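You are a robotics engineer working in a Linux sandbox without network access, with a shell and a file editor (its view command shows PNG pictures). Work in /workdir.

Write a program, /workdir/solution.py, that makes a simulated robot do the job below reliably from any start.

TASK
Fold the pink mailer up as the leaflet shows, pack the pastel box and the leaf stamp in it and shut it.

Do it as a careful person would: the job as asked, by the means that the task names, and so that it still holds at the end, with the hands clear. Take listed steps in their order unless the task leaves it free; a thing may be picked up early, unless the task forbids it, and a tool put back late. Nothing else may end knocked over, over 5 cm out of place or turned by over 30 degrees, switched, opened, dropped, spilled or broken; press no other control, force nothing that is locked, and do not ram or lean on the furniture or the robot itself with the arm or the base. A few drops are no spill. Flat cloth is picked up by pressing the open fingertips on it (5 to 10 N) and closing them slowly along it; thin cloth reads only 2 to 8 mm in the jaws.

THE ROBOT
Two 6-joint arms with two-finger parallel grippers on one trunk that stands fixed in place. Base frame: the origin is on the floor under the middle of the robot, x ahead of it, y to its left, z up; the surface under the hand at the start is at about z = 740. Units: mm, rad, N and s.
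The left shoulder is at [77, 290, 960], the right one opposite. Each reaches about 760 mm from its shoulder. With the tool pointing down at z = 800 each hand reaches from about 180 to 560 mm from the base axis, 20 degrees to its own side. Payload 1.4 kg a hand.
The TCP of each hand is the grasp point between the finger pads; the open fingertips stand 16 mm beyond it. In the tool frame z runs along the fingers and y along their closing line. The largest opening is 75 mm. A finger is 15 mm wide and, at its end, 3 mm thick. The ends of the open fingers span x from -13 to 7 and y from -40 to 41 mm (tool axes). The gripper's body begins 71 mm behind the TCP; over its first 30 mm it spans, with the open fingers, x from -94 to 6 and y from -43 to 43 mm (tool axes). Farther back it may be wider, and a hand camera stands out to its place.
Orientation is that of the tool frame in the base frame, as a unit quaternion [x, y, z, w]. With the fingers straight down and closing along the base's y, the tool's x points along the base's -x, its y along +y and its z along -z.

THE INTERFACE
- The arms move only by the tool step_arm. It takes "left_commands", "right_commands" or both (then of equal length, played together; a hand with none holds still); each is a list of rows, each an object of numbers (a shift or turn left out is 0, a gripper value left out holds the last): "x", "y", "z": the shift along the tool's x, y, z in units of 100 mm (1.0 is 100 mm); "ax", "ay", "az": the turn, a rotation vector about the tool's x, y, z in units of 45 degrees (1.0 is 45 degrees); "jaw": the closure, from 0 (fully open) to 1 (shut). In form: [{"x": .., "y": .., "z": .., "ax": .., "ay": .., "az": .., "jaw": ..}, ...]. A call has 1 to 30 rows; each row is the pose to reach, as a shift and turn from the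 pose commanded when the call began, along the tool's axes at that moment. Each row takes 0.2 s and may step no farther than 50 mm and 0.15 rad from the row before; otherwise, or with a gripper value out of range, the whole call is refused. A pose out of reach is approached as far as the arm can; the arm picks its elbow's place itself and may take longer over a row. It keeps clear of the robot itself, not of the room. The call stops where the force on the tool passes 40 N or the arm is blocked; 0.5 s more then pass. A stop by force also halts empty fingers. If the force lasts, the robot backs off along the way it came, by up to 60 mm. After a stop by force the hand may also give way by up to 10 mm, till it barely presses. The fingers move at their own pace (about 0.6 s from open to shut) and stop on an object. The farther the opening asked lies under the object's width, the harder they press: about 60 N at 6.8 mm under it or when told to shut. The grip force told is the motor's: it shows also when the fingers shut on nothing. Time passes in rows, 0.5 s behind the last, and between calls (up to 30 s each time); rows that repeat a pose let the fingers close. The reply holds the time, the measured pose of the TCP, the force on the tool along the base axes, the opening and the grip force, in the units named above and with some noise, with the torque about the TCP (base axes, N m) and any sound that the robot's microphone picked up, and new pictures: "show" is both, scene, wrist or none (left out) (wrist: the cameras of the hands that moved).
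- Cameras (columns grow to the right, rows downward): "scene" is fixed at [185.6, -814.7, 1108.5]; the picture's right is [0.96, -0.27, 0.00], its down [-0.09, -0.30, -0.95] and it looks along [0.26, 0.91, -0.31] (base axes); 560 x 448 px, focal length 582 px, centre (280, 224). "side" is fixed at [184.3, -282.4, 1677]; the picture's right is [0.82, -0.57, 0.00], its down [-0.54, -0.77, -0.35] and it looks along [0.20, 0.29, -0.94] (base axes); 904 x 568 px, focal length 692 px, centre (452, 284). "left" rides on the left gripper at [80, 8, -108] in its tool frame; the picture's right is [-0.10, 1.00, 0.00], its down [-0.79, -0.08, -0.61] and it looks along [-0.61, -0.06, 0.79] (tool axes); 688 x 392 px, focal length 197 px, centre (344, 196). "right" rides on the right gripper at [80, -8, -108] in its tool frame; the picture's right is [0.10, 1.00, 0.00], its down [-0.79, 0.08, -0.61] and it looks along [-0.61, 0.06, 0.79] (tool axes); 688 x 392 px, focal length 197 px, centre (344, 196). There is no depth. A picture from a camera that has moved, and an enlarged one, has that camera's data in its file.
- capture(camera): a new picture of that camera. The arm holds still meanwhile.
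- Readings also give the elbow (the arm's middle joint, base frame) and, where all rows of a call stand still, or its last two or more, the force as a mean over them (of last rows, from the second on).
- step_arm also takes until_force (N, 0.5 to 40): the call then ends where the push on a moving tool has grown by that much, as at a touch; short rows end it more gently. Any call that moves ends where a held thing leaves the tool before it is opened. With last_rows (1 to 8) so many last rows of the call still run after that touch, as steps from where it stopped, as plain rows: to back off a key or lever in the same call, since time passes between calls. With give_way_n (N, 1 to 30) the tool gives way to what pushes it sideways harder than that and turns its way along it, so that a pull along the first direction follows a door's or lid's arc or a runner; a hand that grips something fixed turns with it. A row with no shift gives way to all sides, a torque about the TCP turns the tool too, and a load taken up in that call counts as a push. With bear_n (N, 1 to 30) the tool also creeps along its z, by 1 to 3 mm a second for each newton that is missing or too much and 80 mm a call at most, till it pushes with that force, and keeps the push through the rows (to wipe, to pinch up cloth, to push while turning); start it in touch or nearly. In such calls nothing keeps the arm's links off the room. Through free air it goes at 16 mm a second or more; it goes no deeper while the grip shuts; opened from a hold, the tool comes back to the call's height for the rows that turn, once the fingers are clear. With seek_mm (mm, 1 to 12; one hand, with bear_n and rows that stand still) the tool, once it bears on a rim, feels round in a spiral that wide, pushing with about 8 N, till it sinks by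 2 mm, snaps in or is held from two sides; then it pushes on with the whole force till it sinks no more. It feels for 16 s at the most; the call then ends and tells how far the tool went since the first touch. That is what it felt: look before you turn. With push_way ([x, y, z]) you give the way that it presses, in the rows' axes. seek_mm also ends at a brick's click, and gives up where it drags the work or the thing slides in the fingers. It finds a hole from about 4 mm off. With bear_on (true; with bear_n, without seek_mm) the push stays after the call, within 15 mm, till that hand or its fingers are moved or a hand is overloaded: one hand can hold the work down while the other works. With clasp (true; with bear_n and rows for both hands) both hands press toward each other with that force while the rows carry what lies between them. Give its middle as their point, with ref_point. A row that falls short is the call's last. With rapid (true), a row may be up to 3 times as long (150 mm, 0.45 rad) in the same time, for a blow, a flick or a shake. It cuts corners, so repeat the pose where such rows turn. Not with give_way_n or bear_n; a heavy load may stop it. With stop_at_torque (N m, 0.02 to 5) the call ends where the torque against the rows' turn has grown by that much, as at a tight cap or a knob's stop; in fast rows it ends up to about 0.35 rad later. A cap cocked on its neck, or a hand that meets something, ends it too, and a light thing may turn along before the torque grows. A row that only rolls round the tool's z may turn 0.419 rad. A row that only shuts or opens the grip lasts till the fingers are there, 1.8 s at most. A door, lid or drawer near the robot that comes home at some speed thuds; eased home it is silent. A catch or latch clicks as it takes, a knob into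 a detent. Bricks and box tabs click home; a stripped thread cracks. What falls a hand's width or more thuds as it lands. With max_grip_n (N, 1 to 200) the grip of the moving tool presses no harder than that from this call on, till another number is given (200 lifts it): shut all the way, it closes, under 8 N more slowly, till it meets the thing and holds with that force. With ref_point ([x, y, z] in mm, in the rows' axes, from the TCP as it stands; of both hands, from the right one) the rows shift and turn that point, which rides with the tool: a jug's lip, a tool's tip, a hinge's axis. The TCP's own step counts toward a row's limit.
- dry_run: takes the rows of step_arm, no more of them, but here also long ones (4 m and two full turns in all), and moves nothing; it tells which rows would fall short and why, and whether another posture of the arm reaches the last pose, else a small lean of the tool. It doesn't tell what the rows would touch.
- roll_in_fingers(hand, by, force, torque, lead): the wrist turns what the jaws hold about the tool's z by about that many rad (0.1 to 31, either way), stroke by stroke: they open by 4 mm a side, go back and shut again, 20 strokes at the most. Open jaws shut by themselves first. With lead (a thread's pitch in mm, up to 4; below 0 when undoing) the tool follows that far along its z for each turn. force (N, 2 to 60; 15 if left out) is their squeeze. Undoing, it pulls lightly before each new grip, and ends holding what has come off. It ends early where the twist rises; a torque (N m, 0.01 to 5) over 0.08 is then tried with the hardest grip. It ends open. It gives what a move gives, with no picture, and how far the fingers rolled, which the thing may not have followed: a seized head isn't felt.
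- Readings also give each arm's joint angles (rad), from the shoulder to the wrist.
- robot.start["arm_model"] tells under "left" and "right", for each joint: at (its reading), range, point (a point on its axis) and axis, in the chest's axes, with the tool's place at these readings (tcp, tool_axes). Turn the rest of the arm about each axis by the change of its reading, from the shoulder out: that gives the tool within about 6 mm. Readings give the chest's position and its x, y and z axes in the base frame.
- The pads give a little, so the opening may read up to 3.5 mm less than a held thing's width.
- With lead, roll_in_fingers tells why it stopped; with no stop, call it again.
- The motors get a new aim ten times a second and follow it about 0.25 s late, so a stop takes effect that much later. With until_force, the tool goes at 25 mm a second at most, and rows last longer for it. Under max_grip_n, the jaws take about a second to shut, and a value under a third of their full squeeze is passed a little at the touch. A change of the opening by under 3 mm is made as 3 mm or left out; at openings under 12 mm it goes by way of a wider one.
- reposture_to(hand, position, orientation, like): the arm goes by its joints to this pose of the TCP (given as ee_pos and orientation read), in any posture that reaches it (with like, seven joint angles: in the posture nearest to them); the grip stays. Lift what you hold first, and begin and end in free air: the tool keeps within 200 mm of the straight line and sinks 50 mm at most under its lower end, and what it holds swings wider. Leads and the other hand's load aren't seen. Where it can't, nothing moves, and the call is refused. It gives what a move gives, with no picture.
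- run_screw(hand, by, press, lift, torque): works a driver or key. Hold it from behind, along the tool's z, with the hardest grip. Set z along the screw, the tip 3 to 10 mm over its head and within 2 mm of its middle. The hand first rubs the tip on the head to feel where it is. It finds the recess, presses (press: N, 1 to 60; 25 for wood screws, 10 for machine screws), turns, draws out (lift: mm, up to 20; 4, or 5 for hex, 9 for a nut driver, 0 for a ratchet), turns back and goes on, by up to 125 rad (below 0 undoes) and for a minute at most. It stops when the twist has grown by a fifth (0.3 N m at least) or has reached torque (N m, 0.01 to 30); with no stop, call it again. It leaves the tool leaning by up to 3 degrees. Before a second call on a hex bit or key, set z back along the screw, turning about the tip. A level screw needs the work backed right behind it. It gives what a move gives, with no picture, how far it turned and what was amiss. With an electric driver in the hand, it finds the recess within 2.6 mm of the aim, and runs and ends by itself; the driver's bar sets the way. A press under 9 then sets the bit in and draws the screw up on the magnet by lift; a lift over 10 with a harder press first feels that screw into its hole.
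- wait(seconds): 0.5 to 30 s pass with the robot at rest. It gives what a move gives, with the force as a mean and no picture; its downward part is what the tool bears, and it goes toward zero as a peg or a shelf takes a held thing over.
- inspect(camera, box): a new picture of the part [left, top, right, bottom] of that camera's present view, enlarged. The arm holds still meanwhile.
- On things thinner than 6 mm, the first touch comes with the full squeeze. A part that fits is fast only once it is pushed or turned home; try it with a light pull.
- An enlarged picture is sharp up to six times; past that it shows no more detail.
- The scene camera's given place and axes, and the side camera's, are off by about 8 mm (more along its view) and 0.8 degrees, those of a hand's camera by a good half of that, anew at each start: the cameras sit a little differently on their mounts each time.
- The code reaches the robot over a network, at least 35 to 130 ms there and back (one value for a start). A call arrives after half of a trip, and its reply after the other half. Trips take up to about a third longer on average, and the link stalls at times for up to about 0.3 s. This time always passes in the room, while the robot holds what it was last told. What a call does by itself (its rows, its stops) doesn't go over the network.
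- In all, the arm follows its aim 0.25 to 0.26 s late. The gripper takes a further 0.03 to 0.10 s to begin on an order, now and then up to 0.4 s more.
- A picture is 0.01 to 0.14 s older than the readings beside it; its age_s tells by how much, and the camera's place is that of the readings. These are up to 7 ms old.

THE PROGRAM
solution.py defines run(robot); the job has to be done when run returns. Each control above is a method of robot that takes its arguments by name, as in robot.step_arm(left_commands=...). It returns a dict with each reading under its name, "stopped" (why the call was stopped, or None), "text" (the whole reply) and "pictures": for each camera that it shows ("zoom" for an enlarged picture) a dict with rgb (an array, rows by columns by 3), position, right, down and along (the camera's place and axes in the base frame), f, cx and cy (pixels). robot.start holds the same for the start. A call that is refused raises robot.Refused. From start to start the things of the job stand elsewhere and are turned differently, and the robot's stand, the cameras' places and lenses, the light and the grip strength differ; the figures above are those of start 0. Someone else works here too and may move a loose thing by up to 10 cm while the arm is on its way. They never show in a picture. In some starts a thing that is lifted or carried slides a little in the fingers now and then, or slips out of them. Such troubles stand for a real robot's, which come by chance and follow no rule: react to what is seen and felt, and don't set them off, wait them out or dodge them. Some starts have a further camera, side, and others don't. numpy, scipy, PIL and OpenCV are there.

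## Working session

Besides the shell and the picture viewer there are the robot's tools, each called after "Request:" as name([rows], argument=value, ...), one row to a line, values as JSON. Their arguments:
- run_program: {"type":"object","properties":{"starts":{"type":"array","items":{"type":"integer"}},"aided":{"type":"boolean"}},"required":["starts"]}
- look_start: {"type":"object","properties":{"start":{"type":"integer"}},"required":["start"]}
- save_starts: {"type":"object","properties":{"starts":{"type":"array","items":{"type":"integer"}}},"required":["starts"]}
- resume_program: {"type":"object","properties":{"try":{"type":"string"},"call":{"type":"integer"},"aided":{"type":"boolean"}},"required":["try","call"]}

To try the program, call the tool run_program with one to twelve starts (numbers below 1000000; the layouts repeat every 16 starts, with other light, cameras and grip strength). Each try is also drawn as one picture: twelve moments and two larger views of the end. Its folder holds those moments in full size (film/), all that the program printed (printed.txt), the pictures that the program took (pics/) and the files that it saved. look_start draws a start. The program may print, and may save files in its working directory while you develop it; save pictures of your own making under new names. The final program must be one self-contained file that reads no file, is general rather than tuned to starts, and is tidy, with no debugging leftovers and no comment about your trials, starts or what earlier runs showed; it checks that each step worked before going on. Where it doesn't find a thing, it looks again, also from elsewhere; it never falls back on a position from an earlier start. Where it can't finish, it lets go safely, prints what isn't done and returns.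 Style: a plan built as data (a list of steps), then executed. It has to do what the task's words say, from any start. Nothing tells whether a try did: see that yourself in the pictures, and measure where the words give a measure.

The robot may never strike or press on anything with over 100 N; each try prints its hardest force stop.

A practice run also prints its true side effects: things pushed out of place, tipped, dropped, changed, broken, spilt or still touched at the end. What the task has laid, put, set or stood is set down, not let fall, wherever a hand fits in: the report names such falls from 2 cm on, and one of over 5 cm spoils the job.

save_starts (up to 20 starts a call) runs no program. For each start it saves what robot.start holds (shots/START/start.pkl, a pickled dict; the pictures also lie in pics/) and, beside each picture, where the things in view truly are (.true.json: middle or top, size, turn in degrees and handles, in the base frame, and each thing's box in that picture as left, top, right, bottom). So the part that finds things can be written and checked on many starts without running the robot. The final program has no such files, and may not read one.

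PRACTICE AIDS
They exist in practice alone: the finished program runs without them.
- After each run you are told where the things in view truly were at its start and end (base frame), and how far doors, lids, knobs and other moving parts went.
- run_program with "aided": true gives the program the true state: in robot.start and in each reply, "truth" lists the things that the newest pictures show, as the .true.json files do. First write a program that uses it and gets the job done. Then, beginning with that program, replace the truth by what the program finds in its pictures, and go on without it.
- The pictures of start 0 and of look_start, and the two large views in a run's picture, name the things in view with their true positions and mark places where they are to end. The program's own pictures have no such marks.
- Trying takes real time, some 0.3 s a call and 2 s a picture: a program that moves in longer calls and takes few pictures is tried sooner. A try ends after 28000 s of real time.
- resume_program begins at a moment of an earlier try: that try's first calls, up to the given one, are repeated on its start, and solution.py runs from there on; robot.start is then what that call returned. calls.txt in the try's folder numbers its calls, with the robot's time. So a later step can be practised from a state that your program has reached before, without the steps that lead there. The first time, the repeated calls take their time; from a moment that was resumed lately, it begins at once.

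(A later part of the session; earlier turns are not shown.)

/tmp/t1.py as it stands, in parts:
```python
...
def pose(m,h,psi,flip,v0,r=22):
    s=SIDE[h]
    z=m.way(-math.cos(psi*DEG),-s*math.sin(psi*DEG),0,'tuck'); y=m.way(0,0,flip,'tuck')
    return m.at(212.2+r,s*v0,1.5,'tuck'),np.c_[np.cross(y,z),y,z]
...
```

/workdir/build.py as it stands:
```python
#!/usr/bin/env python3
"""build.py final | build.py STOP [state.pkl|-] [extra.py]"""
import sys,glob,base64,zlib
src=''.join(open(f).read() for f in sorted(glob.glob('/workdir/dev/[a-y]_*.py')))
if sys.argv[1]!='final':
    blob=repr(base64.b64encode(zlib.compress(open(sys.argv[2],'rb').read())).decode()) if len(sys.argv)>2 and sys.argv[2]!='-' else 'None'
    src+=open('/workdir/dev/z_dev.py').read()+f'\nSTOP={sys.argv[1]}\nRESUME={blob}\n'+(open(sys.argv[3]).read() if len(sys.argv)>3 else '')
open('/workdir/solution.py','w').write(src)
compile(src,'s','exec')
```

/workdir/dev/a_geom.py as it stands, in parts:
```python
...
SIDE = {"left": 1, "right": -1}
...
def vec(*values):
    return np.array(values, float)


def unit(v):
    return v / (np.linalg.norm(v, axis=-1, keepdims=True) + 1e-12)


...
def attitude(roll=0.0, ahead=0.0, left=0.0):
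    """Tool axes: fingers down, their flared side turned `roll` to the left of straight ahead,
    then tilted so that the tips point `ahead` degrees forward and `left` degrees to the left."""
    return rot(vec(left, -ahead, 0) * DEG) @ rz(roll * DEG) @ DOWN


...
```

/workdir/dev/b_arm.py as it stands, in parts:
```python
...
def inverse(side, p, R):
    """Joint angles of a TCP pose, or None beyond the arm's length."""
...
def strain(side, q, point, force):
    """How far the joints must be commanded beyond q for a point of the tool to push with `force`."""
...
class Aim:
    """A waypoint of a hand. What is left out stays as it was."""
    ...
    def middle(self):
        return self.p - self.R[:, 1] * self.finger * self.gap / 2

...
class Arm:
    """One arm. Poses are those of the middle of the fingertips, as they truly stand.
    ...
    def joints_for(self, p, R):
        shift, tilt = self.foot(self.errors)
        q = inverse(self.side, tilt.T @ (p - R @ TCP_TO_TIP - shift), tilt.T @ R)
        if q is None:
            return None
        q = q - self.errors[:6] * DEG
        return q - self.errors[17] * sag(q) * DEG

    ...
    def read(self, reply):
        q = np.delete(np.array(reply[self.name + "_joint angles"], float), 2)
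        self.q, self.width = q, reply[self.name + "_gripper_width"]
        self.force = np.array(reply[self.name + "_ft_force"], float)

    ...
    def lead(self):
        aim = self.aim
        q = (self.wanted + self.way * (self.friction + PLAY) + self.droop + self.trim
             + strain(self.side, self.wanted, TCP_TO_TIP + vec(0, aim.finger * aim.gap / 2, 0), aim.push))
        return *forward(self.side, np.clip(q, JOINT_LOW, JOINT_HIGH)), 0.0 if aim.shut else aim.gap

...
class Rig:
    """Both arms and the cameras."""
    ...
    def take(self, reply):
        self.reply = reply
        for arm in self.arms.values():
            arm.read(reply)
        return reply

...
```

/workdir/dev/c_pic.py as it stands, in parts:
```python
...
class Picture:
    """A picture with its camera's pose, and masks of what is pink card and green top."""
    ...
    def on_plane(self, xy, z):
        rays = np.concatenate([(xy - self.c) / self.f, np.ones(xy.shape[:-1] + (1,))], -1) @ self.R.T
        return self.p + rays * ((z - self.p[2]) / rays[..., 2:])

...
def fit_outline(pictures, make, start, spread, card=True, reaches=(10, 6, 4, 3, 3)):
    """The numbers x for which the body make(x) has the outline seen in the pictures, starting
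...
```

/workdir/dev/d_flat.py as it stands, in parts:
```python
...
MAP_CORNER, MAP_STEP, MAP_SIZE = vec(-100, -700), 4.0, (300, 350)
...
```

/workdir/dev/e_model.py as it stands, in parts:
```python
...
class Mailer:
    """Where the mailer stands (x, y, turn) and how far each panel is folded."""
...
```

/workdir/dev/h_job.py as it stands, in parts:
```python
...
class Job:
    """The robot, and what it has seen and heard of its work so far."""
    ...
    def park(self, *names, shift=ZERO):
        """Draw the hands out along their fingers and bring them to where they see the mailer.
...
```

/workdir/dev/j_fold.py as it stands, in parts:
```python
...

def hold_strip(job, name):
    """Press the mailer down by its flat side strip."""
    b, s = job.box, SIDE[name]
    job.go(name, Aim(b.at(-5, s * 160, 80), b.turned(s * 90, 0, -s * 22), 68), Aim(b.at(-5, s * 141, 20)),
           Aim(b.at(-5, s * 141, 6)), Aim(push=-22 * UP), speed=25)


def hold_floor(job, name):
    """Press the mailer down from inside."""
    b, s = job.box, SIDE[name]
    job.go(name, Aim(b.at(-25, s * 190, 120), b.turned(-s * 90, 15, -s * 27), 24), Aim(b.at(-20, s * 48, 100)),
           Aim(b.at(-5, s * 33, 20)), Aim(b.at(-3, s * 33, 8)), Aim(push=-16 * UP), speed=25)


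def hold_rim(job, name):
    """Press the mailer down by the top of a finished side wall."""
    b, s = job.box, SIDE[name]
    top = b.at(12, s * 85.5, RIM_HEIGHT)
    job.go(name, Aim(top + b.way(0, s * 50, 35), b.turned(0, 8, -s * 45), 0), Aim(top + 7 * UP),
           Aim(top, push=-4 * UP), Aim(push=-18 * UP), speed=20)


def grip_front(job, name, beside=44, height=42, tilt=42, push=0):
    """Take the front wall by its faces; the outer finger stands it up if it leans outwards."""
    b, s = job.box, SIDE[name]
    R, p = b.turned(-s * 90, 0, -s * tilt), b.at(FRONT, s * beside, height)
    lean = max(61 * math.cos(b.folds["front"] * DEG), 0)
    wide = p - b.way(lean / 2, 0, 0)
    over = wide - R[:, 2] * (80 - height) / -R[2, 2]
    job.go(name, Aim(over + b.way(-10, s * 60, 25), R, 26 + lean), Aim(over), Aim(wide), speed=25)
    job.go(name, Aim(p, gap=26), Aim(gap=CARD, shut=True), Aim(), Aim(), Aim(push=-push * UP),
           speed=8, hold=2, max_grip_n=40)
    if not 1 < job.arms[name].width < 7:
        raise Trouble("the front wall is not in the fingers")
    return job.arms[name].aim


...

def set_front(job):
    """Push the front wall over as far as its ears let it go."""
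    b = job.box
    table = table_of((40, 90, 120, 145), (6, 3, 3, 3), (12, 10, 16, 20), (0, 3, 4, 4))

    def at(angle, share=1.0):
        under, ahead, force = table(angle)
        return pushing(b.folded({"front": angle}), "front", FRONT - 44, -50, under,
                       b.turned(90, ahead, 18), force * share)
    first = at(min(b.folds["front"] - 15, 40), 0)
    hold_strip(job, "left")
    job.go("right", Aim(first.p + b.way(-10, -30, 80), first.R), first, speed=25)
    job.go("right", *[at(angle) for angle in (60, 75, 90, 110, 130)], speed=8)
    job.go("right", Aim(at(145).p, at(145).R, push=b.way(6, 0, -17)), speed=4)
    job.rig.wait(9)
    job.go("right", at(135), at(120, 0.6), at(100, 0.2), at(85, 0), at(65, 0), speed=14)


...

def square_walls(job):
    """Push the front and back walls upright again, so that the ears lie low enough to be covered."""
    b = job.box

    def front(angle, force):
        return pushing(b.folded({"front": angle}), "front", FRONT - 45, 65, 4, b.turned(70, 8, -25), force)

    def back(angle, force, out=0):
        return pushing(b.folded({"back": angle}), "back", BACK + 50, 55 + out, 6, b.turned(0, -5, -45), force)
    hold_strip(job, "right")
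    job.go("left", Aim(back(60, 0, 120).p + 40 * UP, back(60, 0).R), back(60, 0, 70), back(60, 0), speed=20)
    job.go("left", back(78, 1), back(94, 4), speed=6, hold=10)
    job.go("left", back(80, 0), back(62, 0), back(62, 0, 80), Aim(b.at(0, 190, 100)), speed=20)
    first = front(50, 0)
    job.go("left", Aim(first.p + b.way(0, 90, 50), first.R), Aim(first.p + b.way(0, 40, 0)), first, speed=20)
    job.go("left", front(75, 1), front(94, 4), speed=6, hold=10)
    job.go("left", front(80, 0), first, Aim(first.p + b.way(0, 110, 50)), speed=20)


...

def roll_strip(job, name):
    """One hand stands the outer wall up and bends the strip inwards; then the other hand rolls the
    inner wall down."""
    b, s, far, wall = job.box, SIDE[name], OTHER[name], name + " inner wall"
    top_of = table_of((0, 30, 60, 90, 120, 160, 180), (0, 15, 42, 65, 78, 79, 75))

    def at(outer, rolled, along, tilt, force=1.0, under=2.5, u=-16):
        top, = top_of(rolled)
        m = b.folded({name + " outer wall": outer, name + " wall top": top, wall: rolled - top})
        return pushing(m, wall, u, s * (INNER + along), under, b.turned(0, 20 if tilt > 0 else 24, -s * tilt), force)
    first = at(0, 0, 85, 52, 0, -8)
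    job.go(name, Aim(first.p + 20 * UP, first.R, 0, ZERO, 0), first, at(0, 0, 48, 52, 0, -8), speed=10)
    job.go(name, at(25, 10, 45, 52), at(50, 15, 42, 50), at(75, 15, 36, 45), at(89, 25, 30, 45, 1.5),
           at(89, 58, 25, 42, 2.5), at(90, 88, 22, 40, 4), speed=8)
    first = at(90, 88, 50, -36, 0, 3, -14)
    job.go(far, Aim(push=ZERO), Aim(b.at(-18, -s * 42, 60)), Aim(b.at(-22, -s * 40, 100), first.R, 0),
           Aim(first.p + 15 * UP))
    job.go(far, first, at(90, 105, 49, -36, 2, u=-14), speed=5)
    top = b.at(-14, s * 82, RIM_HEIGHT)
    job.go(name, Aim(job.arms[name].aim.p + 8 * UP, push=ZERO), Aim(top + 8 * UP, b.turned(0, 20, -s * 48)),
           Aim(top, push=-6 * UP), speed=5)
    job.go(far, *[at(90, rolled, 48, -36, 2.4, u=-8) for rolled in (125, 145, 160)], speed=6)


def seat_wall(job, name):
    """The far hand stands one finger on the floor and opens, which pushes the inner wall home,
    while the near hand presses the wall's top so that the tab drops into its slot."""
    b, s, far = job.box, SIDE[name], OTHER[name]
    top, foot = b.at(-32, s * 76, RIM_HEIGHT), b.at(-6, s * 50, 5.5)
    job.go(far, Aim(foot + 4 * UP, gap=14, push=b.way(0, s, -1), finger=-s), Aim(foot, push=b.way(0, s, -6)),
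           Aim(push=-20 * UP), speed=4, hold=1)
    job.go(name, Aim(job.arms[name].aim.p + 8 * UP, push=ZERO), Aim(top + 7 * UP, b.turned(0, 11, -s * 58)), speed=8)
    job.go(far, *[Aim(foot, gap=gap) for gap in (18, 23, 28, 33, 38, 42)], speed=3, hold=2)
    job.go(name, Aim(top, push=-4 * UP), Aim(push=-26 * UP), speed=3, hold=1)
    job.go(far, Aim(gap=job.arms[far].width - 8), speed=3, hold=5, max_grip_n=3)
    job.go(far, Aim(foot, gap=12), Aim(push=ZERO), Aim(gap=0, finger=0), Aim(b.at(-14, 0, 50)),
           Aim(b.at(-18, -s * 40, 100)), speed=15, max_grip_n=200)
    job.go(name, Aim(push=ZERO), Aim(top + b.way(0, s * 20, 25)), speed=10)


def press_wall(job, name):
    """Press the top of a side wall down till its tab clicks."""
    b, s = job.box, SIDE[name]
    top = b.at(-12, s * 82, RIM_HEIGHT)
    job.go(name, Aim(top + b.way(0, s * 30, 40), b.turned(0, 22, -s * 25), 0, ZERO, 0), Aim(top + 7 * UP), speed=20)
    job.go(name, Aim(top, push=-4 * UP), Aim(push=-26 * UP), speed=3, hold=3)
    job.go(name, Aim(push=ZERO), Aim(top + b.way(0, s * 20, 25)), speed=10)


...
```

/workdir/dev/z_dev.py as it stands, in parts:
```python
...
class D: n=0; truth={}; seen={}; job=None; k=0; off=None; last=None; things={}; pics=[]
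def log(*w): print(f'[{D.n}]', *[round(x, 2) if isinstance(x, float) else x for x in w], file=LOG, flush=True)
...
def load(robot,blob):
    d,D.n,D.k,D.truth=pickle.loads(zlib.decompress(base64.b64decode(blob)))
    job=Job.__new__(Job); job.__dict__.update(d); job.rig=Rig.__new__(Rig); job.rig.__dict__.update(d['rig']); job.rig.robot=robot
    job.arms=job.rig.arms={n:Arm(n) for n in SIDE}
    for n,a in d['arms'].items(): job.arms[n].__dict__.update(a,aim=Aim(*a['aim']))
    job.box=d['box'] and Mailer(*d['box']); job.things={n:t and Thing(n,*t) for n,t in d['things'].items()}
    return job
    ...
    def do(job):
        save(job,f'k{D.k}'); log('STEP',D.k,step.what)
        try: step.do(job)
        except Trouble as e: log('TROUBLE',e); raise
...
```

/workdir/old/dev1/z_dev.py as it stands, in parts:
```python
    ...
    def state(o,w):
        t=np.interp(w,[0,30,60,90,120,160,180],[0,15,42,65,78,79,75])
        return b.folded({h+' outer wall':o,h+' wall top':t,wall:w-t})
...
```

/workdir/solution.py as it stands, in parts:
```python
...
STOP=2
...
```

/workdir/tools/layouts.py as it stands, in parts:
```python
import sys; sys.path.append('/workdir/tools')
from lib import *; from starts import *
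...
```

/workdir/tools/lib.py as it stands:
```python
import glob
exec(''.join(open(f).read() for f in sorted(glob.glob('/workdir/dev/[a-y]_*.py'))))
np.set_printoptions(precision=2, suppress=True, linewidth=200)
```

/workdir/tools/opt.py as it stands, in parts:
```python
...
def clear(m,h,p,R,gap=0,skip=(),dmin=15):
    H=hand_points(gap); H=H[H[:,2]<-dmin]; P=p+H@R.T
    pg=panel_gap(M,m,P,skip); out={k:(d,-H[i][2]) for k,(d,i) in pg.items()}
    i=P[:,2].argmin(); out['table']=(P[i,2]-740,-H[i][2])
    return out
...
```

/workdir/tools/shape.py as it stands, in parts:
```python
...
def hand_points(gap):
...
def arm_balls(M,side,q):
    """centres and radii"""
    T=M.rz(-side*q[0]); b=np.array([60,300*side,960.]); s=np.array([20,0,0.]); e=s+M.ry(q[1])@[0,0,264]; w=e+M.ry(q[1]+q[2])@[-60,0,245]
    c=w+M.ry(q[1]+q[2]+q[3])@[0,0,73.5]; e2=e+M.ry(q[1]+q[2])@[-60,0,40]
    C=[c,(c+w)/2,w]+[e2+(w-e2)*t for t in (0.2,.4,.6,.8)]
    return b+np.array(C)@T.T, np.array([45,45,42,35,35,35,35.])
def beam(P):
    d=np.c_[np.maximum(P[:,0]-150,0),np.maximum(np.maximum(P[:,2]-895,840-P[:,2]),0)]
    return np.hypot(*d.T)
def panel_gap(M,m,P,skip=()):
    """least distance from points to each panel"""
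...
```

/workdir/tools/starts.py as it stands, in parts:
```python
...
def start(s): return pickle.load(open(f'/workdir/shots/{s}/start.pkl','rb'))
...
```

Request:
run_program(starts=[0,6], aided=true)

```text
start 0: the program ran to its end; ended at 224 s after 126 calls; force stops 0; side effects: none; picture: runs/064_start0/film.png
truly, at the start (base frame, mm): pink mailer middle [389.0, -2.0, 741.0], turned -70.0 degrees; pastel box middle [403.0, 214.0, 749.0], turned 124.0 degrees; pink mailer inside top [392.0, 0.0, 743.0], turned -70.0 degrees; leaf stamp middle [378.0, -318.0, 749.0], turned -18.0 degrees; pink mailer right front ear middle [350.0, -130.0, 741.0], turned to -0.0 degrees (shut 90.0, open 0.0); pink mailer right wall top middle [441.0, -145.0, 741.0], turned to -0.0 degrees (shut 90.0, open 0.0); pink mailer right outer wall middle [430.0, -113.0, 741.0], turned to -0.0 degrees (shut 90.0, open 0.0); pink mailer right inner wall middle [453.0, -176.0, 741.0], turned to -0.0 degrees (shut 90.0, open 0.0); pink mailer left wall top middle [336.0, 142.0, 741.0], turned to 0.0 degrees (shut 90.0, open 0.0); pink mailer left outer wall middle [348.0, 110.0, 741.0], turned to -0.0 degrees (shut 90.0, open 0.0); pink mailer left inner wall middle [325.0, 173.0, 741.0], turned to 0.0 degrees (shut 90.0, open 0.0); pink mailer left front ear middle [276.0, 72.0, 741.0], turned to -0.0 degrees (shut 90.0, open 0.0); pink mailer front wall middle [312.0, -30.0, 741.0], turned to 0.0 degrees (shut 90.0, open 0.0); pink mailer right back ear middle [501.0, -75.0, 741.0], turned to 0.0 degrees (shut 90.0, open 0.0); pink mailer left back ear middle [427.0, 127.0, 741.0], turned to 0.0 degrees (shut 90.0, open 0.0); pink mailer back wall middle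 [466.0, 27.0, 741.0], turned to -0.0 degrees (shut 90.0, open 0.0)
truly, at the end (base frame, mm): pink mailer middle [377.0, 4.0, 742.0], turned -87.0 degrees; pastel box middle [499.0, 260.0, 749.0], turned 90.0 degrees; pink mailer inside top [381.0, 4.0, 743.0], turned -87.0 degrees; leaf stamp middle [377.0, -352.0, 749.0], turned 0.0 degrees; pink mailer left inner wall middle [366.0, 189.0, 742.0], turned to -0.0 degrees (shut 90.0, open 0.0); pink mailer right inner wall middle [388.0, -182.0, 742.0], turned to -0.0 degrees (shut 90.0, open 0.0); pink mailer left wall top middle [368.0, 156.0, 742.0], turned to 0.2 degrees (shut 90.0, open 0.0); pink mailer right wall top middle [386.0, -149.0, 742.0], turned to 0.2 degrees (shut 90.0, open 0.0); pink mailer left outer wall middle [370.0, 122.0, 742.0], turned to -0.0 degrees (shut 90.0, open 0.0); pink mailer right outer wall middle [384.0, -115.0, 742.0], turned to -0.0 degrees (shut 90.0, open 0.0); pink mailer right front ear middle [303.0, -109.0, 742.0], turned to 0.0 degrees (shut 90.0, open 0.0); pink mailer left front ear middle [290.0, 106.0, 742.0], turned to 0.1 degrees (shut 90.0, open 0.0); pink mailer left back ear middle [451.0, 116.0, 742.0], turned to 0.0 degrees (shut 90.0, open 0.0); pink mailer right back ear middle [464.0, -99.0, 742.0], turned to 0.0 degrees (shut 90.0, open 0.0); pink mailer left lid wing middle [533.0, 113.0, 742.0], turned to 0.0 degrees (shut 90.0, open 0.0); pink mailer front wall middle [296.0, -1.0, 742.0], turned to 0.0 degrees (shut 90.0, open 0.0)
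truly, parts that move: pink mailer right front ear turns from 90 (shut) to 0 (open) degrees: -0 at the start, -0 to -0 on the way, 0 at the end; pink mailer right wall top turns from 90 (shut) to 0 (open) degrees: -0 at the start, -0 to 0.2 on the way, 0.2 at the end; pink mailer right outer wall turns from 90 (shut) to 0 (open) degrees: -0 at the start, -0 to -0 on the way, -0 at the end; pink mailer right inner wall turns from 90 (shut) to 0 (open) degrees: -0 at the start, -0 to -0 on the way, -0 at the end; pink mailer left wall top turns from 90 (shut) to 0 (open) degrees: 0 at the start, 0 to 0.2 on the way, 0.2 at the end; pink mailer left outer wall turns from 90 (shut) to 0 (open) degrees: -0 at the start, -0 to -0 on the way, -0 at the end; pink mailer left inner wall turns from 90 (shut) to 0 (open) degrees: 0 at the start, 0 to 0 on the way, -0 at the end; pink mailer left front ear turns from 90 (shut) to 0 (open) degrees: -0 at the start, -0 to 0.1 on the way, 0.1 at the end

start 6: the program ran to its end; ended at 217 s after 111 calls; force stops 0; side effects: none; picture: runs/064_start6/film.png
truly, at the start (base frame, mm): pink mailer middle [271.0, -161.0, 741.0], turned -129.0 degrees; pastel box middle [322.0, 187.0, 749.0], turned -80.0 degrees; pink mailer inside top [274.0, -164.0, 743.0], turned -129.0 degrees; leaf stamp middle [374.0, -430.0, 749.0], turned -163.0 degrees; pink mailer left front ear middle [274.0, -27.0, 741.0], turned to -0.0 degrees (shut 90.0, open 0.0); pink mailer right lid wing middle [336.0, -340.0, 741.0], turned to 0.0 degrees (shut 90.0, open 0.0); pink mailer left outer wall middle [345.0, -68.0, 741.0], turned to -0.0 degrees (shut 90.0, open 0.0); pink mailer left wall top middle [366.0, -42.0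, 741.0], turned to -0.0 degrees (shut 90.0, open 0.0); pink mailer right back ear middle [267.0, -296.0, 741.0], turned to 0.0 degrees (shut 90.0, open 0.0); pink mailer front wall middle [207.0, -110.0, 741.0], turned to 0.0 degrees (shut 90.0, open 0.0); pink mailer left inner wall middle [386.0, -16.0, 741.0], turned to -0.0 degrees (shut 90.0, open 0.0); pink mailer lid middle [398.0, -262.0, 741.0], turned to -0.0 degrees (shut 90.0, open 0.0); pink mailer tuck flap middle [458.0, -310.0, 741.0], turned to -0.0 degrees (shut 90.0, open 0.0); pink mailer back wall middle [335.0, -212.0, 741.0], turned to -0.0 degrees (shut 90.0, open 0.0); pink mailer left back ear middle [401.0, -127.0, 741.0], turned to 0.0 degrees (shut 90.0, open 0.0); pink mailer right outer wall middle [196.0, -254.0, 741.0], turned to -0.0 degrees (shut 90.0, open 0.0)
truly, at the end (base frame, mm): pink mailer middle [344.0, -3.0, 742.0], turned -93.0 degrees; pastel box middle [489.0, 246.0, 749.0], turned -89.0 degrees; pink mailer inside top [348.0, -3.0, 743.0], turned -93.0 degrees; leaf stamp middle [374.0, -430.0, 749.0], turned -163.0 degrees; pink mailer right inner wall middle [335.0, -188.0, 742.0], turned to -0.0 degrees (shut 90.0, open 0.0); pink mailer right wall top middle [337.0, -155.0, 742.0], turned to 0.3 degrees (shut 90.0, open 0.0); pink mailer left inner wall middle [354.0, 183.0, 742.0], turned to -0.0 degrees (shut 90.0, open 0.0); pink mailer left wall top middle [352.0, 150.0, 742.0], turned to 0.3 degrees (shut 90.0, open 0.0); pink mailer right outer wall middle [338.0, -121.0, 741.0], turned to -0.0 degrees (shut 90.0, open 0.0); pink mailer left outer wall middle [350.0, 116.0, 741.0], turned to -0.0 degrees (shut 90.0, open 0.0); pink mailer right front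 ear middle [258.0, -106.0, 742.0], turned to 0.1 degrees (shut 90.0, open 0.0); pink mailer left front ear middle [269.0, 109.0, 742.0], turned to 0.0 degrees (shut 90.0, open 0.0); pink mailer right back ear middle [419.0, -114.0, 742.0], turned to 0.1 degrees (shut 90.0, open 0.0); pink mailer left back ear middle [430.0, 101.0, 742.0], turned to 0.1 degrees (shut 90.0, open 0.0); pink mailer right lid wing middle [502.0, -110.0, 742.0], turned to 0.1 degrees (shut 90.0, open 0.0); pink mailer front wall middle [263.0, 2.0, 742.0], turned to 0.1 degrees (shut 90.0, open 0.0)
truly, parts that move: pink mailer left front ear turns from 90 (shut) to 0 (open) degrees: -0 at the start, -0 to -0 on the way, 0 at the end; pink mailer right lid wing turns from 90 (shut) to 0 (open) degrees: 0 at the start, 0 to 0.1 on the way, 0.1 at the end; pink mailer left outer wall turns from 90 (shut) to 0 (open) degrees: -0 at the start, -0 to -0 on the way, -0 at the end; pink mailer left wall top turns from 90 (shut) to 0 (open) degrees: -0 at the start, -0 to 0.3 on the way, 0.3 at the end; pink mailer right back ear turns from 90 (shut) to 0 (open) degrees: 0 at the start, -0.1 to 0.1 on the way, 0.1 at the end; pink mailer front wall turns from 90 (shut) to 0 (open) degrees: 0 at the start, 0 to 0.1 on the way, 0.1 at the end; pink mailer left inner wall turns from 90 (shut) to 0 (open) degrees: -0 at the start, -0 to -0 on the way, -0 at the end; pink mailer lid turns from 90 (shut) to 0 (open) degrees: -0 at the start, -0 to -0 on the way, 0 at the end
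```

```bash
cd /workdir && cat > lg <<'EOF'
#!/bin/bash
# lg [grep pattern] [run prefix]
p=${2:-$(ls runs | sort | tail -1 | cut -c1-3)}
for d in runs/${p}*; do echo "== $d"; grep -E "${1:-.}" $d/log.txt | cut -c1-220 | sed -E 's/\[ +/[/g; s/  +/ /g'; done
EOF
./lg 'CAL|LOOK|FIND|STEP|TROUB|END|TEXT|slide|REFUS'; ./lg 'carry|hover' | head -32
```

```text
== runs/064_start0
[0] STEP 0 calibrate on the flat mailer
[44] CAL [392.9 -5.7 19.8] rays 0 views 18 misfit [0.5 1.2 1.6]
[56] CAL [392.6 -5.8 19.8] rays 2 views 20 misfit [0.9 1.3 1.8]
[61] LOOK 393,-6,20 err [3.5 -4.1 -0.1] 1s
[61] FIND pastel box 407,210,123 err [4.2 -4.1] -0.7
[61] FIND leaf stamp 379,-323,-18 err [1.1 -4.8] -0.1
[64] LOOK 393,-6,20 err [3.6 -4. -0.2] 1s
[64] STEP 1 make room
[66] FIND pastel box 408,212,124 err [4.6 -2.3] -0.3
[82] FIND pastel box 505,255,90 err [6. -5.2] -0.4
[85] FIND leaf stamp 382,-325,162 err [4.1 -6.8] -0.2
[102] FIND leaf stamp 381,-359,0 err [3.8 -7.1] -0.1
[106] LOOK 392,-6,20 err [3.2 -4.3 -0.3] 1s
[106] STEP 2 square the flat mailer up
[107] slide_blank 13 | L -2,122,13 m -2,3,0 f 0,0,0
[108] slide_blank 13 | R 0,-119,14 m 0,0,1 f 0,0,-1
[109] slide_blank 14 | L -2,122,5 m -2,3,0 f 0,0,-4 | R -1,-120,4 m -1,-1,0 f 0,0,-5
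[110] slide_blank 15 M381,2,7,0 | L 24,126,4 m -5,4,-1 f 3,-1,-5 | R -50,-103,5 m 1,-2,0 f -2,1,-5
[111] slide_blank 17 | L 27,121,36 m -1,-2,1 f 0,1,0 | R -52,-103,35 m -1,-2,0 f 0,0,1
[116] LOOK 385,-2,7 err [3.6 -3.5 0.1] 1s
[116] STEP 2 square the flat mailer up
[117] slide_blank 13 | L -1,121,13 m -1,2,0 f 0,0,-1
[118] slide_blank 13 | R -2,-118,11 m -2,1,-1 f 0,0,1
[119] slide_blank 14 | L -2,122,5 m -2,3,0 f 0,0,-5 | R -2,-119,4 m -2,0,0 f 0,0,-4
[120] slide_blank 15 M377,4,4,0 | L 4,123,4 m -4,3,-1 f 2,0,-5 | R -20,-116,4 m 1,0,-1 f -2,0,-4
[121] slide_blank 17 | L 8,119,36 m 0,-1,2 f 0,0,0 | R -23,-117,34 m -2,-1,-1 f 0,0,1
[126] LOOK 381,0,3 err [4. -4.3 0.2] 1s
[126] END ok 303s
== runs/064_start6
[0] STEP 0 calibrate on the flat mailer
[44] CAL [278.9 -165.5 -39.7] rays 0 views 18 misfit [0.8 1.2 1.8]
[56] CAL [278.5 -165.6 -39.7] rays 2 views 20 misfit [0.9 1.6 2.3]
[61] LOOK 280,-166,-39 err [9.3 -5.4 -0.5] 1s
[61] FIND pastel box 338,182,99 err [16.4 -5. ] -0.9
[61] FIND leaf stamp 376,-438,16 err [1.8 -7.5] -0.7
[64] LOOK 280,-166,-40 err [8.5 -4.9 -0.5] 1s
[64] STEP 1 make room
[66] FIND pastel box 337,184,99 err [15.2 -3.4] -0.9
[83] FIND pastel box 506,238,89 err [17.1 -7.7] -2.1
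[86] FIND leaf stamp 379,-436,17 err [4.8 -6.5] 0.2
[90] LOOK 279,-166,-40 err [7.9 -5.2 -0.6] 1s
[90] STEP 2 square the flat mailer up
[91] slide_blank 13 | L 0,118,13 m 0,-1,0 f 0,0,0
[92] slide_blank 13 | R 81,-109,11 m -1,-1,-2 f 0,0,3
[93] slide_blank 14 | L -2,119,4 m -2,0,-1 f 0,0,-4 | R 80,-109,5 m -2,-1,0 f 0,0,-5
[95] slide_blank 15 M341,-19,-8,0 | L -122,267,4 m 2,0,-1 f -2,2,-3 | R 87,138,4 m 3,-7,0 f -1,3,-6
[96] slide_blank 17 | L -122,266,34 m 1,-2,0 f 0,0,1 | R 88,141,31 m 4,-4,-3 f -1,0,2
[101] LOOK 352,-24,-9 err [11.1 -4.7 -1.1] 1s
[101] STEP 2 square the flat mailer up
[102] slide_blank 13 | L -1,118,12 m -1,-1,-1 f 0,0,1
[103] slide_blank 13 | R -1,-120,13 m -1,-1,0 f 0,0,0
[104] slide_blank 14 | L -2,119,4 m -2,0,-1 f 0,0,-4 | R -2,-119,5 m -2,0,1 f 0,0,-4
[105] slide_blank 15 M344,-3,-3,0 | L -19,141,4 m 2,0,-1 f -2,2,-3 | R 13,-98,6 m -4,-4,1 f 2,3,-7
[106] slide_blank 17 | L -20,141,35 m 1,-1,0 f 0,0,0 | R 18,-93,35 m 1,1,0 f 0,0,0
[111] LOOK 356,-7,-4 err [12.3 -4.2 -1. ] 1s
[111] END ok 304s
== runs/064_start0
[65] hover_over 5 | L 86,199,68 m -1,1,-1 f 0,0,0 w74.9
[67] carry 4 | L 85,201,33 m -2,2,-1 f 0,0,1 w74.9
[71] carry 6 | L 87,201,8 m -1,1,-1 f 0,0,1 w74.9
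[72] carry 9 | L 87,201,8 m -1,1,-1 f 0,0,1 w51.4
[73] carry 16 P404,214,760,124,0 | L 88,200,18 m 0,1,-1 f 0,0,1 w51.4
[74] carry 16 P502,258,758,90,1 | L 196,208,18 m -1,1,-1 f 0,0,0 w51.4
[79] carry 18 P499,260,749,90,0 | L 194,211,8 m -3,4,-1 f 0,0,-1 w51.4
[80] carry 20 | L 199,208,40 m 2,1,1 f 0,0,0 w58.4
[81] hover_over 5 | L 197,208,68 m 0,0,-1 f 0,0,0 w74.9
[84] hover_over 5 | R -122,-292,68 m -2,1,-1 f 0,0,1 w74.9
[86] carry 4 | R -119,-295,33 m -1,1,-1 f 0,0,0 w74.9
[91] carry 6 | R -120,-298,8 m -2,-2,-1 f 0,0,1 w74.9
[92] carry 9 L377,-321,749,162,0 | R -120,-297,6 m -2,-1,-3 f 0,0,2 w43.4
[93] carry 16 L380,-321,762,162,1 | R -118,-298,18 m 0,-1,-1 f 0,0,0 w43.4
[94] carry 16 L380,-355,761,0,0 | R -129,-330,18 m -1,0,-1 f 0,0,0 w43.4
[99] carry 18 L377,-352,749,0,0 | R -131,-327,6 m -3,3,-3 f 0,0,1 w43.4
[100] carry 20 | R -128,-328,40 m 1,2,1 f 0,0,-1 w51.4
[101] hover_over 5 | R -129,-328,70 m -1,2,1 f 0,0,-1 w74.9
== runs/064_start6
[65] hover_over 5 | L -177,305,68 m -1,-1,-1 f 0,0,1 w75.0
[67] carry 4 | L -178,305,33 m 0,-1,-1 f 0,0,1 w75.0
[72] carry 6 | L -180,306,9 m -2,0,0 f 0,0,0 w75.0
[73] carry 9 | L -179,306,8 m -1,-1,-1 f 0,0,1 w51.7
[74] carry 16 P322,186,761,100,0 | L -179,305,19 m -1,-1,0 f 0,0,-1 w51.7
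[75] carry 16 P492,245,758,91,0 | L -82,458,16 m -1,-1,-3 f 0,0,1 w51.7
[80] carry 18 P489,246,749,91,0 | L -84,457,8 m -2,-1,-1 f 0,0,-2 w51.7
[81] carry 20 | L -82,457,38 m -1,-1,-1 f 0,0,1 w58.7
[82] hover_over 5 | L -83,459,69 m -1,1,0 f 0,0,0 w74.8
[85] hover_over 5 | R 247,-149,68 m 0,0,-1 f 0,0,1 w75.0
```

```bash
cd /workdir && cat > tools/dry.py <<'EOF'
"""dry.py steps(comma) : kinematic check of plan steps over mailer poses; prints the worst clearances per op line"""
import os,sys,glob,types,numpy as np
sys.path.append('/workdir/tools'); from shape import *
from scipy.spatial import cKDTree
src=''.join(open(f).read() for f in sorted(glob.glob('/workdir/dev/[a-y]_*.py')))
M=types.ModuleType('sol'); sys.modules['sol']=M; exec(src,M.__dict__)
class Mock:
    Refused=KeyError
    def reply(s,**k):
        r=dict(stopped=None,text='')
        for n,a in s.job.arms.items():
            r[n+'_joint angles']=np.insert(a.wanted+a.way*M.PLAY,2,0); r[n+'_gripper_width']=a.aim.gap; r[n+'_ft_force']=-a.aim.push
        return r
    step_arm=reposture_to=wait=reply
def make(pose,folds):
    m=Mock(); job=M.Job.__new__(M.Job); m.job=job; g=job.rig=M.Rig.__new__(M.Rig); g.robot=m; g.clicks=0
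    job.arms=g.arms={n:M.Arm(n) for n in M.SIDE}; job.box=M.Mailer(pose,folds); job.reached=set(); job.way_back={}; job.things={}
    for n,a in job.arms.items():
        s=a.side; a.aim=M.Aim(M.vec(max(pose[0],340)-15,pose[1]+s*200,870),M.attitude(0,20,-s*25),0.,M.ZERO,0,False); a.wanted=a.joints_for(a.aim.p,a.aim.R); a.sent=a.lead()[:2]
    g.take(m.reply()); return job
REC={n:[] for n in M.SIDE}; cmd=M.Arm.command; mv=M.Rig.move; W={}
def command(a,aim):
    r=cmd(a,aim); q=M.inverse(a.side,*r[:2]); REC[a.name].append((aim,a.wanted,a.wanted+M.strain(a.side,a.wanted,M.TCP_TO_TIP+M.vec(0,aim.finger*aim.gap/2,0),aim.push))); return r
M.Arm.command=command
def geo(n,aim,q):
    H=hand_points(aim.gap); return H,aim.middle()+H@aim.R.T,*arm_balls(M,M.SIDE[n],q)
def move(g,paths,*a,**k):
    f=sys._getframe(1)
    if f.f_code.co_name=='go': f=f.f_back
    tag=f'{CUR[0]} {f.f_code.co_name}:{f.f_lineno-f.f_code.co_firstlineno}'; w=W.setdefault(tag,{})
    def low(key,v,info=''):
        if v<w.get(key,(1e9,))[0]: w[key]=(v,info,tuple(CUR[1]))
    for n in REC: REC[n].clear()
    try: r=mv(g,paths,*a,**k)
    except M.Trouble as e: low('room',-1,'fail'); raise
    N=max(map(len,REC.values()))
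    for i in sorted(set(range(0,N,2))|{N-1}):
        G={}
        for n in REC:
            aim,q,qs=REC[n][i] if REC[n] else (g.arms[n].aim,g.arms[n].wanted,0); G[n]=H,P,C,R=geo(n,aim,q)
            if REC[n]:
                low('beam',min(beam(P).min(),(beam(C)-R)[:3].min())); low('table',min(P[H[:,2]<-25,2].min()-740,(C[:,2]-R).min()-740))
                for key,x in (('room',q),('cmd',qs)):
                    mg=np.minimum(x-M.JOINT_LOW,M.JOINT_HIGH-x); mg[2]=min(mg[2],x[2]-.4); low(key,mg.min(),n[0]+str(mg.argmin()+1))
                far=CUR[1][0]+CUR[2]; low('leaf',((far+(P[:,2]-740)*0.5-P[:,0])*0.9).min())
                if f.f_code.co_name in ('park','hold_floor','hold_strip','grip_front','hold_rim','carry','pack','roll_strip','seat_wall','press_wall','square_walls','set_front'):
                    b=CUR[3] if f.f_code.co_name=='park' else JOB[0].box; keep=('lid','tuck','left wing','right wing') if f.f_code.co_name!='park' else list(M.PANELS)
                    skip=[k for k in M.PANELS if k not in keep]
                    for p,(d,k) in panel_gap(M,b,P[H[:,2]<-10],skip).items(): low('card',d,n[0]+' '+p)
                    for p,(d,k) in panel_gap(M,b,C[:3],skip).items(): low('wristcard',d-50,n[0]+' '+p)
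        (_,P,C,R),(_,P2,C2,R2)=G.values(); t,t2=cKDTree(P),cKDTree(P2)
        low('hands',min(t.query(P2)[0].min(),(t.query(C2)[0]-R2).min(),(t2.query(C)[0]-R).min(),(np.linalg.norm(C[:,None]-C2,axis=-1)-R[:,None]-R2).min()))
    return r
M.Rig.move=move
LIM=dict(room=0.06,cmd=0.0,beam=20,table=8,hands=25,leaf=15,card=3,wristcard=5)
M.workplace=lambda job,flat: job.box.pose+(30,0,0)
folds={}; want=[int(k) for k in sys.argv[1].split(',')]
for k,step in enumerate(M.PLAN):
    after=folds|(step.expected or {})
    if k in want:
        xs=eval(sys.argv[2]) if len(sys.argv)>2 else (305,395,475) if k<6 else (345,395,425)
        for x in xs:
            for y,t in ((0,0),(25,7),(-25,7),(25,-7),(-25,-7)):
                job=make((x,y,t),folds); JOB=[job]; CUR=(k,(x,y,t),282 if k<5 else 225,M.Mailer((x,y,t),after))
                try: step.do(job); job.park()
                except M.Trouble as e: pass
    folds=after
for tag,w in W.items():
    bad=[f"{k}={v:.2f} {i}{p}" if k in('room','cmd') else f"{k}={v:.0f} {i}{p}" for k,(v,i,p) in w.items() if v<LIM[k]]
    if bad: print(tag,'; '.join(bad).replace(', ',','))
EOF
time python3 tools/dry.py 3,4,5,6,7,8,9,10,12,13,16,17,18,19
```

```text
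3 raise_front:8 beam=7 (305,25,7)
3 raise_front:11 beam=14 (305,25,7)
3 raise_front:12 beam=19 (305,25,7)
3 raise_front:13 beam=19 (305,25,7); room=0.02 l4(475,-25,-7)
3 raise_front:15 room=-1.00 fail(395,0,0)
3 raise_front:17 beam=13 (305,25,7); room=0.01 l4(395,25,7)
3 park:12 beam=8 (305,25,7)
4 grip_front:7 beam=12 (305,25,7)
4 raise_back:4 room=-1.00 fail(475,0,0); cmd=-0.03 r3(395,25,7)
4 raise_back:9 room=-0.01 l3(395,-25,-7); cmd=-0.01 l3(395,-25,-7)
4 raise_back:12 room=0.04 r3(395,25,7)
4 raise_back:15 room=0.05 l4(395,-25,-7)
4 raise_back:16 beam=-13 (305,-25,7)
4 park:12 beam=-5 (305,-25,7)
4 let_go:4 beam=-13 (305,-25,7)
5 grip_front:7 beam=8 (305,25,7)
6 hold_strip:3 room=0.03 l6(345,-25,7)
6 set_back:15 room=-1.00 fail(345,-25,7); leaf=-24 (345,25,7)
6 set_back:16 leaf=-2 (345,25,7)
7 hold_strip:3 room=0.03 l6(345,-25,7)
7 let_go:7 room=0.03 l6(345,-25,7)
8 hold_strip:3 room=0.03 l6(345,-25,7)
8 fold_ears:15 beam=-7 (345,-25,-7); room=-1.00 fail(395,25,7); cmd=-0.03 r3(345,-25,-7)
8 fold_ears:16 beam=0 (345,25,-7); room=-0.05 r6(345,25,-7); cmd=-0.06 r6(345,25,-7)
8 fold_ears:17 room=0.04 r6(345,25,-7)
8 let_go:7 room=0.03 l6(345,-25,7)
9 hold_strip:3 room=0.03 r6(345,25,-7)
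9 fold_ears:15 beam=-7 (345,25,7); room=-1.00 fail(395,25,-7); cmd=-0.03 l3(345,25,7)
9 fold_ears:16 beam=0 (345,25,7); room=-0.05 l6(345,-25,7); cmd=-0.06 l6(345,-25,7)
9 fold_ears:17 room=0.04 l6(345,-25,7)
9 let_go:7 room=0.03 r6(345,25,-7)
10 hold_strip:3 room=0.03 r6(345,25,-7)
10 square_walls:10 room=-1.00 fail(425,25,-7); cmd=-0.02 l4(395,25,-7)
10 square_walls:11 card=-1 l left wing(345,25,7)
10 square_walls:14 room=-0.08 l6(345,-25,7); cmd=-0.08 l6(345,-25,7)
10 square_walls:15 room=-0.06 l6(345,-25,7); cmd=-0.06 l6(345,-25,7)
10 square_walls:16 room=-0.08 l6(345,-25,7); cmd=-0.08 l6(345,-25,7)
10 let_go:7 room=0.03 r6(345,25,-7)
12 roll_strip:11 beam=6 (345,25,7)
12 roll_strip:12 beam=9 (345,25,7); card=2 l left wing(345,25,7)
12 roll_strip:15 beam=20 (345,25,-7)
12 roll_strip:17 hands=23 (345,25,7)
12 roll_strip:19 card=3 l left wing(345,-25,7)
12 roll_strip:21 card=-1 r lid(345,-25,-7)
12 seat_wall:5 card=-1 r lid(345,-25,7)
12 seat_wall:8 card=-1 r lid(345,25,7); hands=4 (345,0,0)
12 seat_wall:9 hands=3 (345,0,0)
12 seat_wall:10 card=-1 r lid(345,25,7); hands=7 (345,25,7)
12 seat_wall:11 card=-1 r lid(345,-25,7)
12 seat_wall:13 beam=19 (345,25,7)
12 park:12 beam=15 (345,25,7)
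13 roll_strip:11 beam=6 (345,25,-7)
13 roll_strip:12 beam=9 (345,25,-7); card=2 r right wing(345,-25,-7)
13 roll_strip:15 beam=20 (345,25,7)
13 roll_strip:17 hands=23 (345,-25,-7)
13 roll_strip:19 card=3 r right wing(345,25,-7)
13 roll_strip:21 card=-1 l lid(345,25,7)
13 seat_wall:5 card=-1 l lid(345,25,-7)
13 seat_wall:8 card=-1 l lid(345,25,-7); hands=4 (345,0,0)
13 seat_wall:9 hands=3 (345,0,0)
13 seat_wall:10 card=-1 l lid(345,25,-7); hands=7 (345,25,-7)
13 seat_wall:11 card=-1 l lid(345,25,-7)
13 seat_wall:13 beam=19 (345,25,-7)
13 park:12 beam=15 (345,25,-7)
18 fold_tuck:10 room=-1.00 fail(425,25,7); cmd=-0.04 r4(425,-25,7)
19 shut_lid:19 room=-1.00 fail(395,0,0)
19 shut_lid:24 hands=15 (345,25,7)
19 shut_lid:25 hands=15 (345,25,7)
real	2m32.432s
user	2m32.229s
sys	0m0.128s
```

```bash
cd /workdir
cat > /tmp/t.py <<'EOF'
import sys; sys.path.append('/workdir/tools')
from lib import *; from starts import *
st=start(0); A,B=(Picture(st['pictures'][c],(0,0),c) for c in ('scene','side'))
def tri(a,b):
    M=np.zeros((3,3)); r=np.zeros(3)
    for P,xy in ((A,a),(B,b)):
        d=unit(P.R@vec(*((vec(*xy)-P.c)/P.f),1)); N=np.eye(3)-np.outer(d,d); M+=N; r+=N@P.p
    return np.linalg.solve(M,r)
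print(tri((478,128),(661,33)), tri((523,137),(736,75)), B.on_plane(vec(561,129),740), B.on_plane(vec(716,355),740))
import pickle,glob
for f in sorted(glob.glob('runs/064*/st_*k1.pkl')):
    d=pickle.load(open(f,'rb'))[0]; T=d['table']; x, y = (MAP_CORNER[k] + MAP_STEP * np.arange(MAP_SIZE[k]) for k in (0, 1))
    free = x[T[:, np.abs(y) < 90].mean(1) > 0.9]; print(f,free.min(), free[np.argmax(np.r_[np.diff(free) > 3 * MAP_STEP, True])])
    cv2.imwrite('v/t%s.png'%f[14],np.uint8(T[::-1,::-1])*255)
from PIL import Image; import io
ims=[]
for f in ('runs/064_start0/look_126.pkl','runs/064_start6/look_111.pkl'):
    d=pickle.load(open(f,'rb')); row=[]
    pics=[Picture(dict(p,rgb=np.array(Image.open(io.BytesIO(p['png'])))),p['cast'],p['camera']) for p in d['pics']]
    for P in pics:
        x,a=fit_outline([P],lambda x:Mailer(x),d['got'][0],(20,20,10)); print(P.camera,x,a); row.append(cv2.resize(P.rgb[...,::-1],(520,300)))
    row.append(cv2.resize(cv2.imread('v/t%s.png'%f[14]),(350,300))); ims.append(np.hstack(row))
cv2.imwrite('v/a.png',np.vstack(ims))
EOF
python3 /tmp/t.py
```

```text
[782.19  69.43 944.74] [803.81 -34.84 948.41] [678.95 120.67 740.  ] [ 627.67 -292.37  740.  ]
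runs/064_start0/st_064_k1.pkl 200.0 660.0
runs/064_start6/st_064_k1.pkl 156.0 636.0
left [379.94  -0.78   2.87] 235
right [381.81   0.1    3.33] 231
scene [381.15  -0.16   3.17] 308
left [354.32  -8.11  -4.53] 216
right [356.65  -6.53  -4.  ] 220
scene [356.56  -6.13  -4.3 ] 196
```

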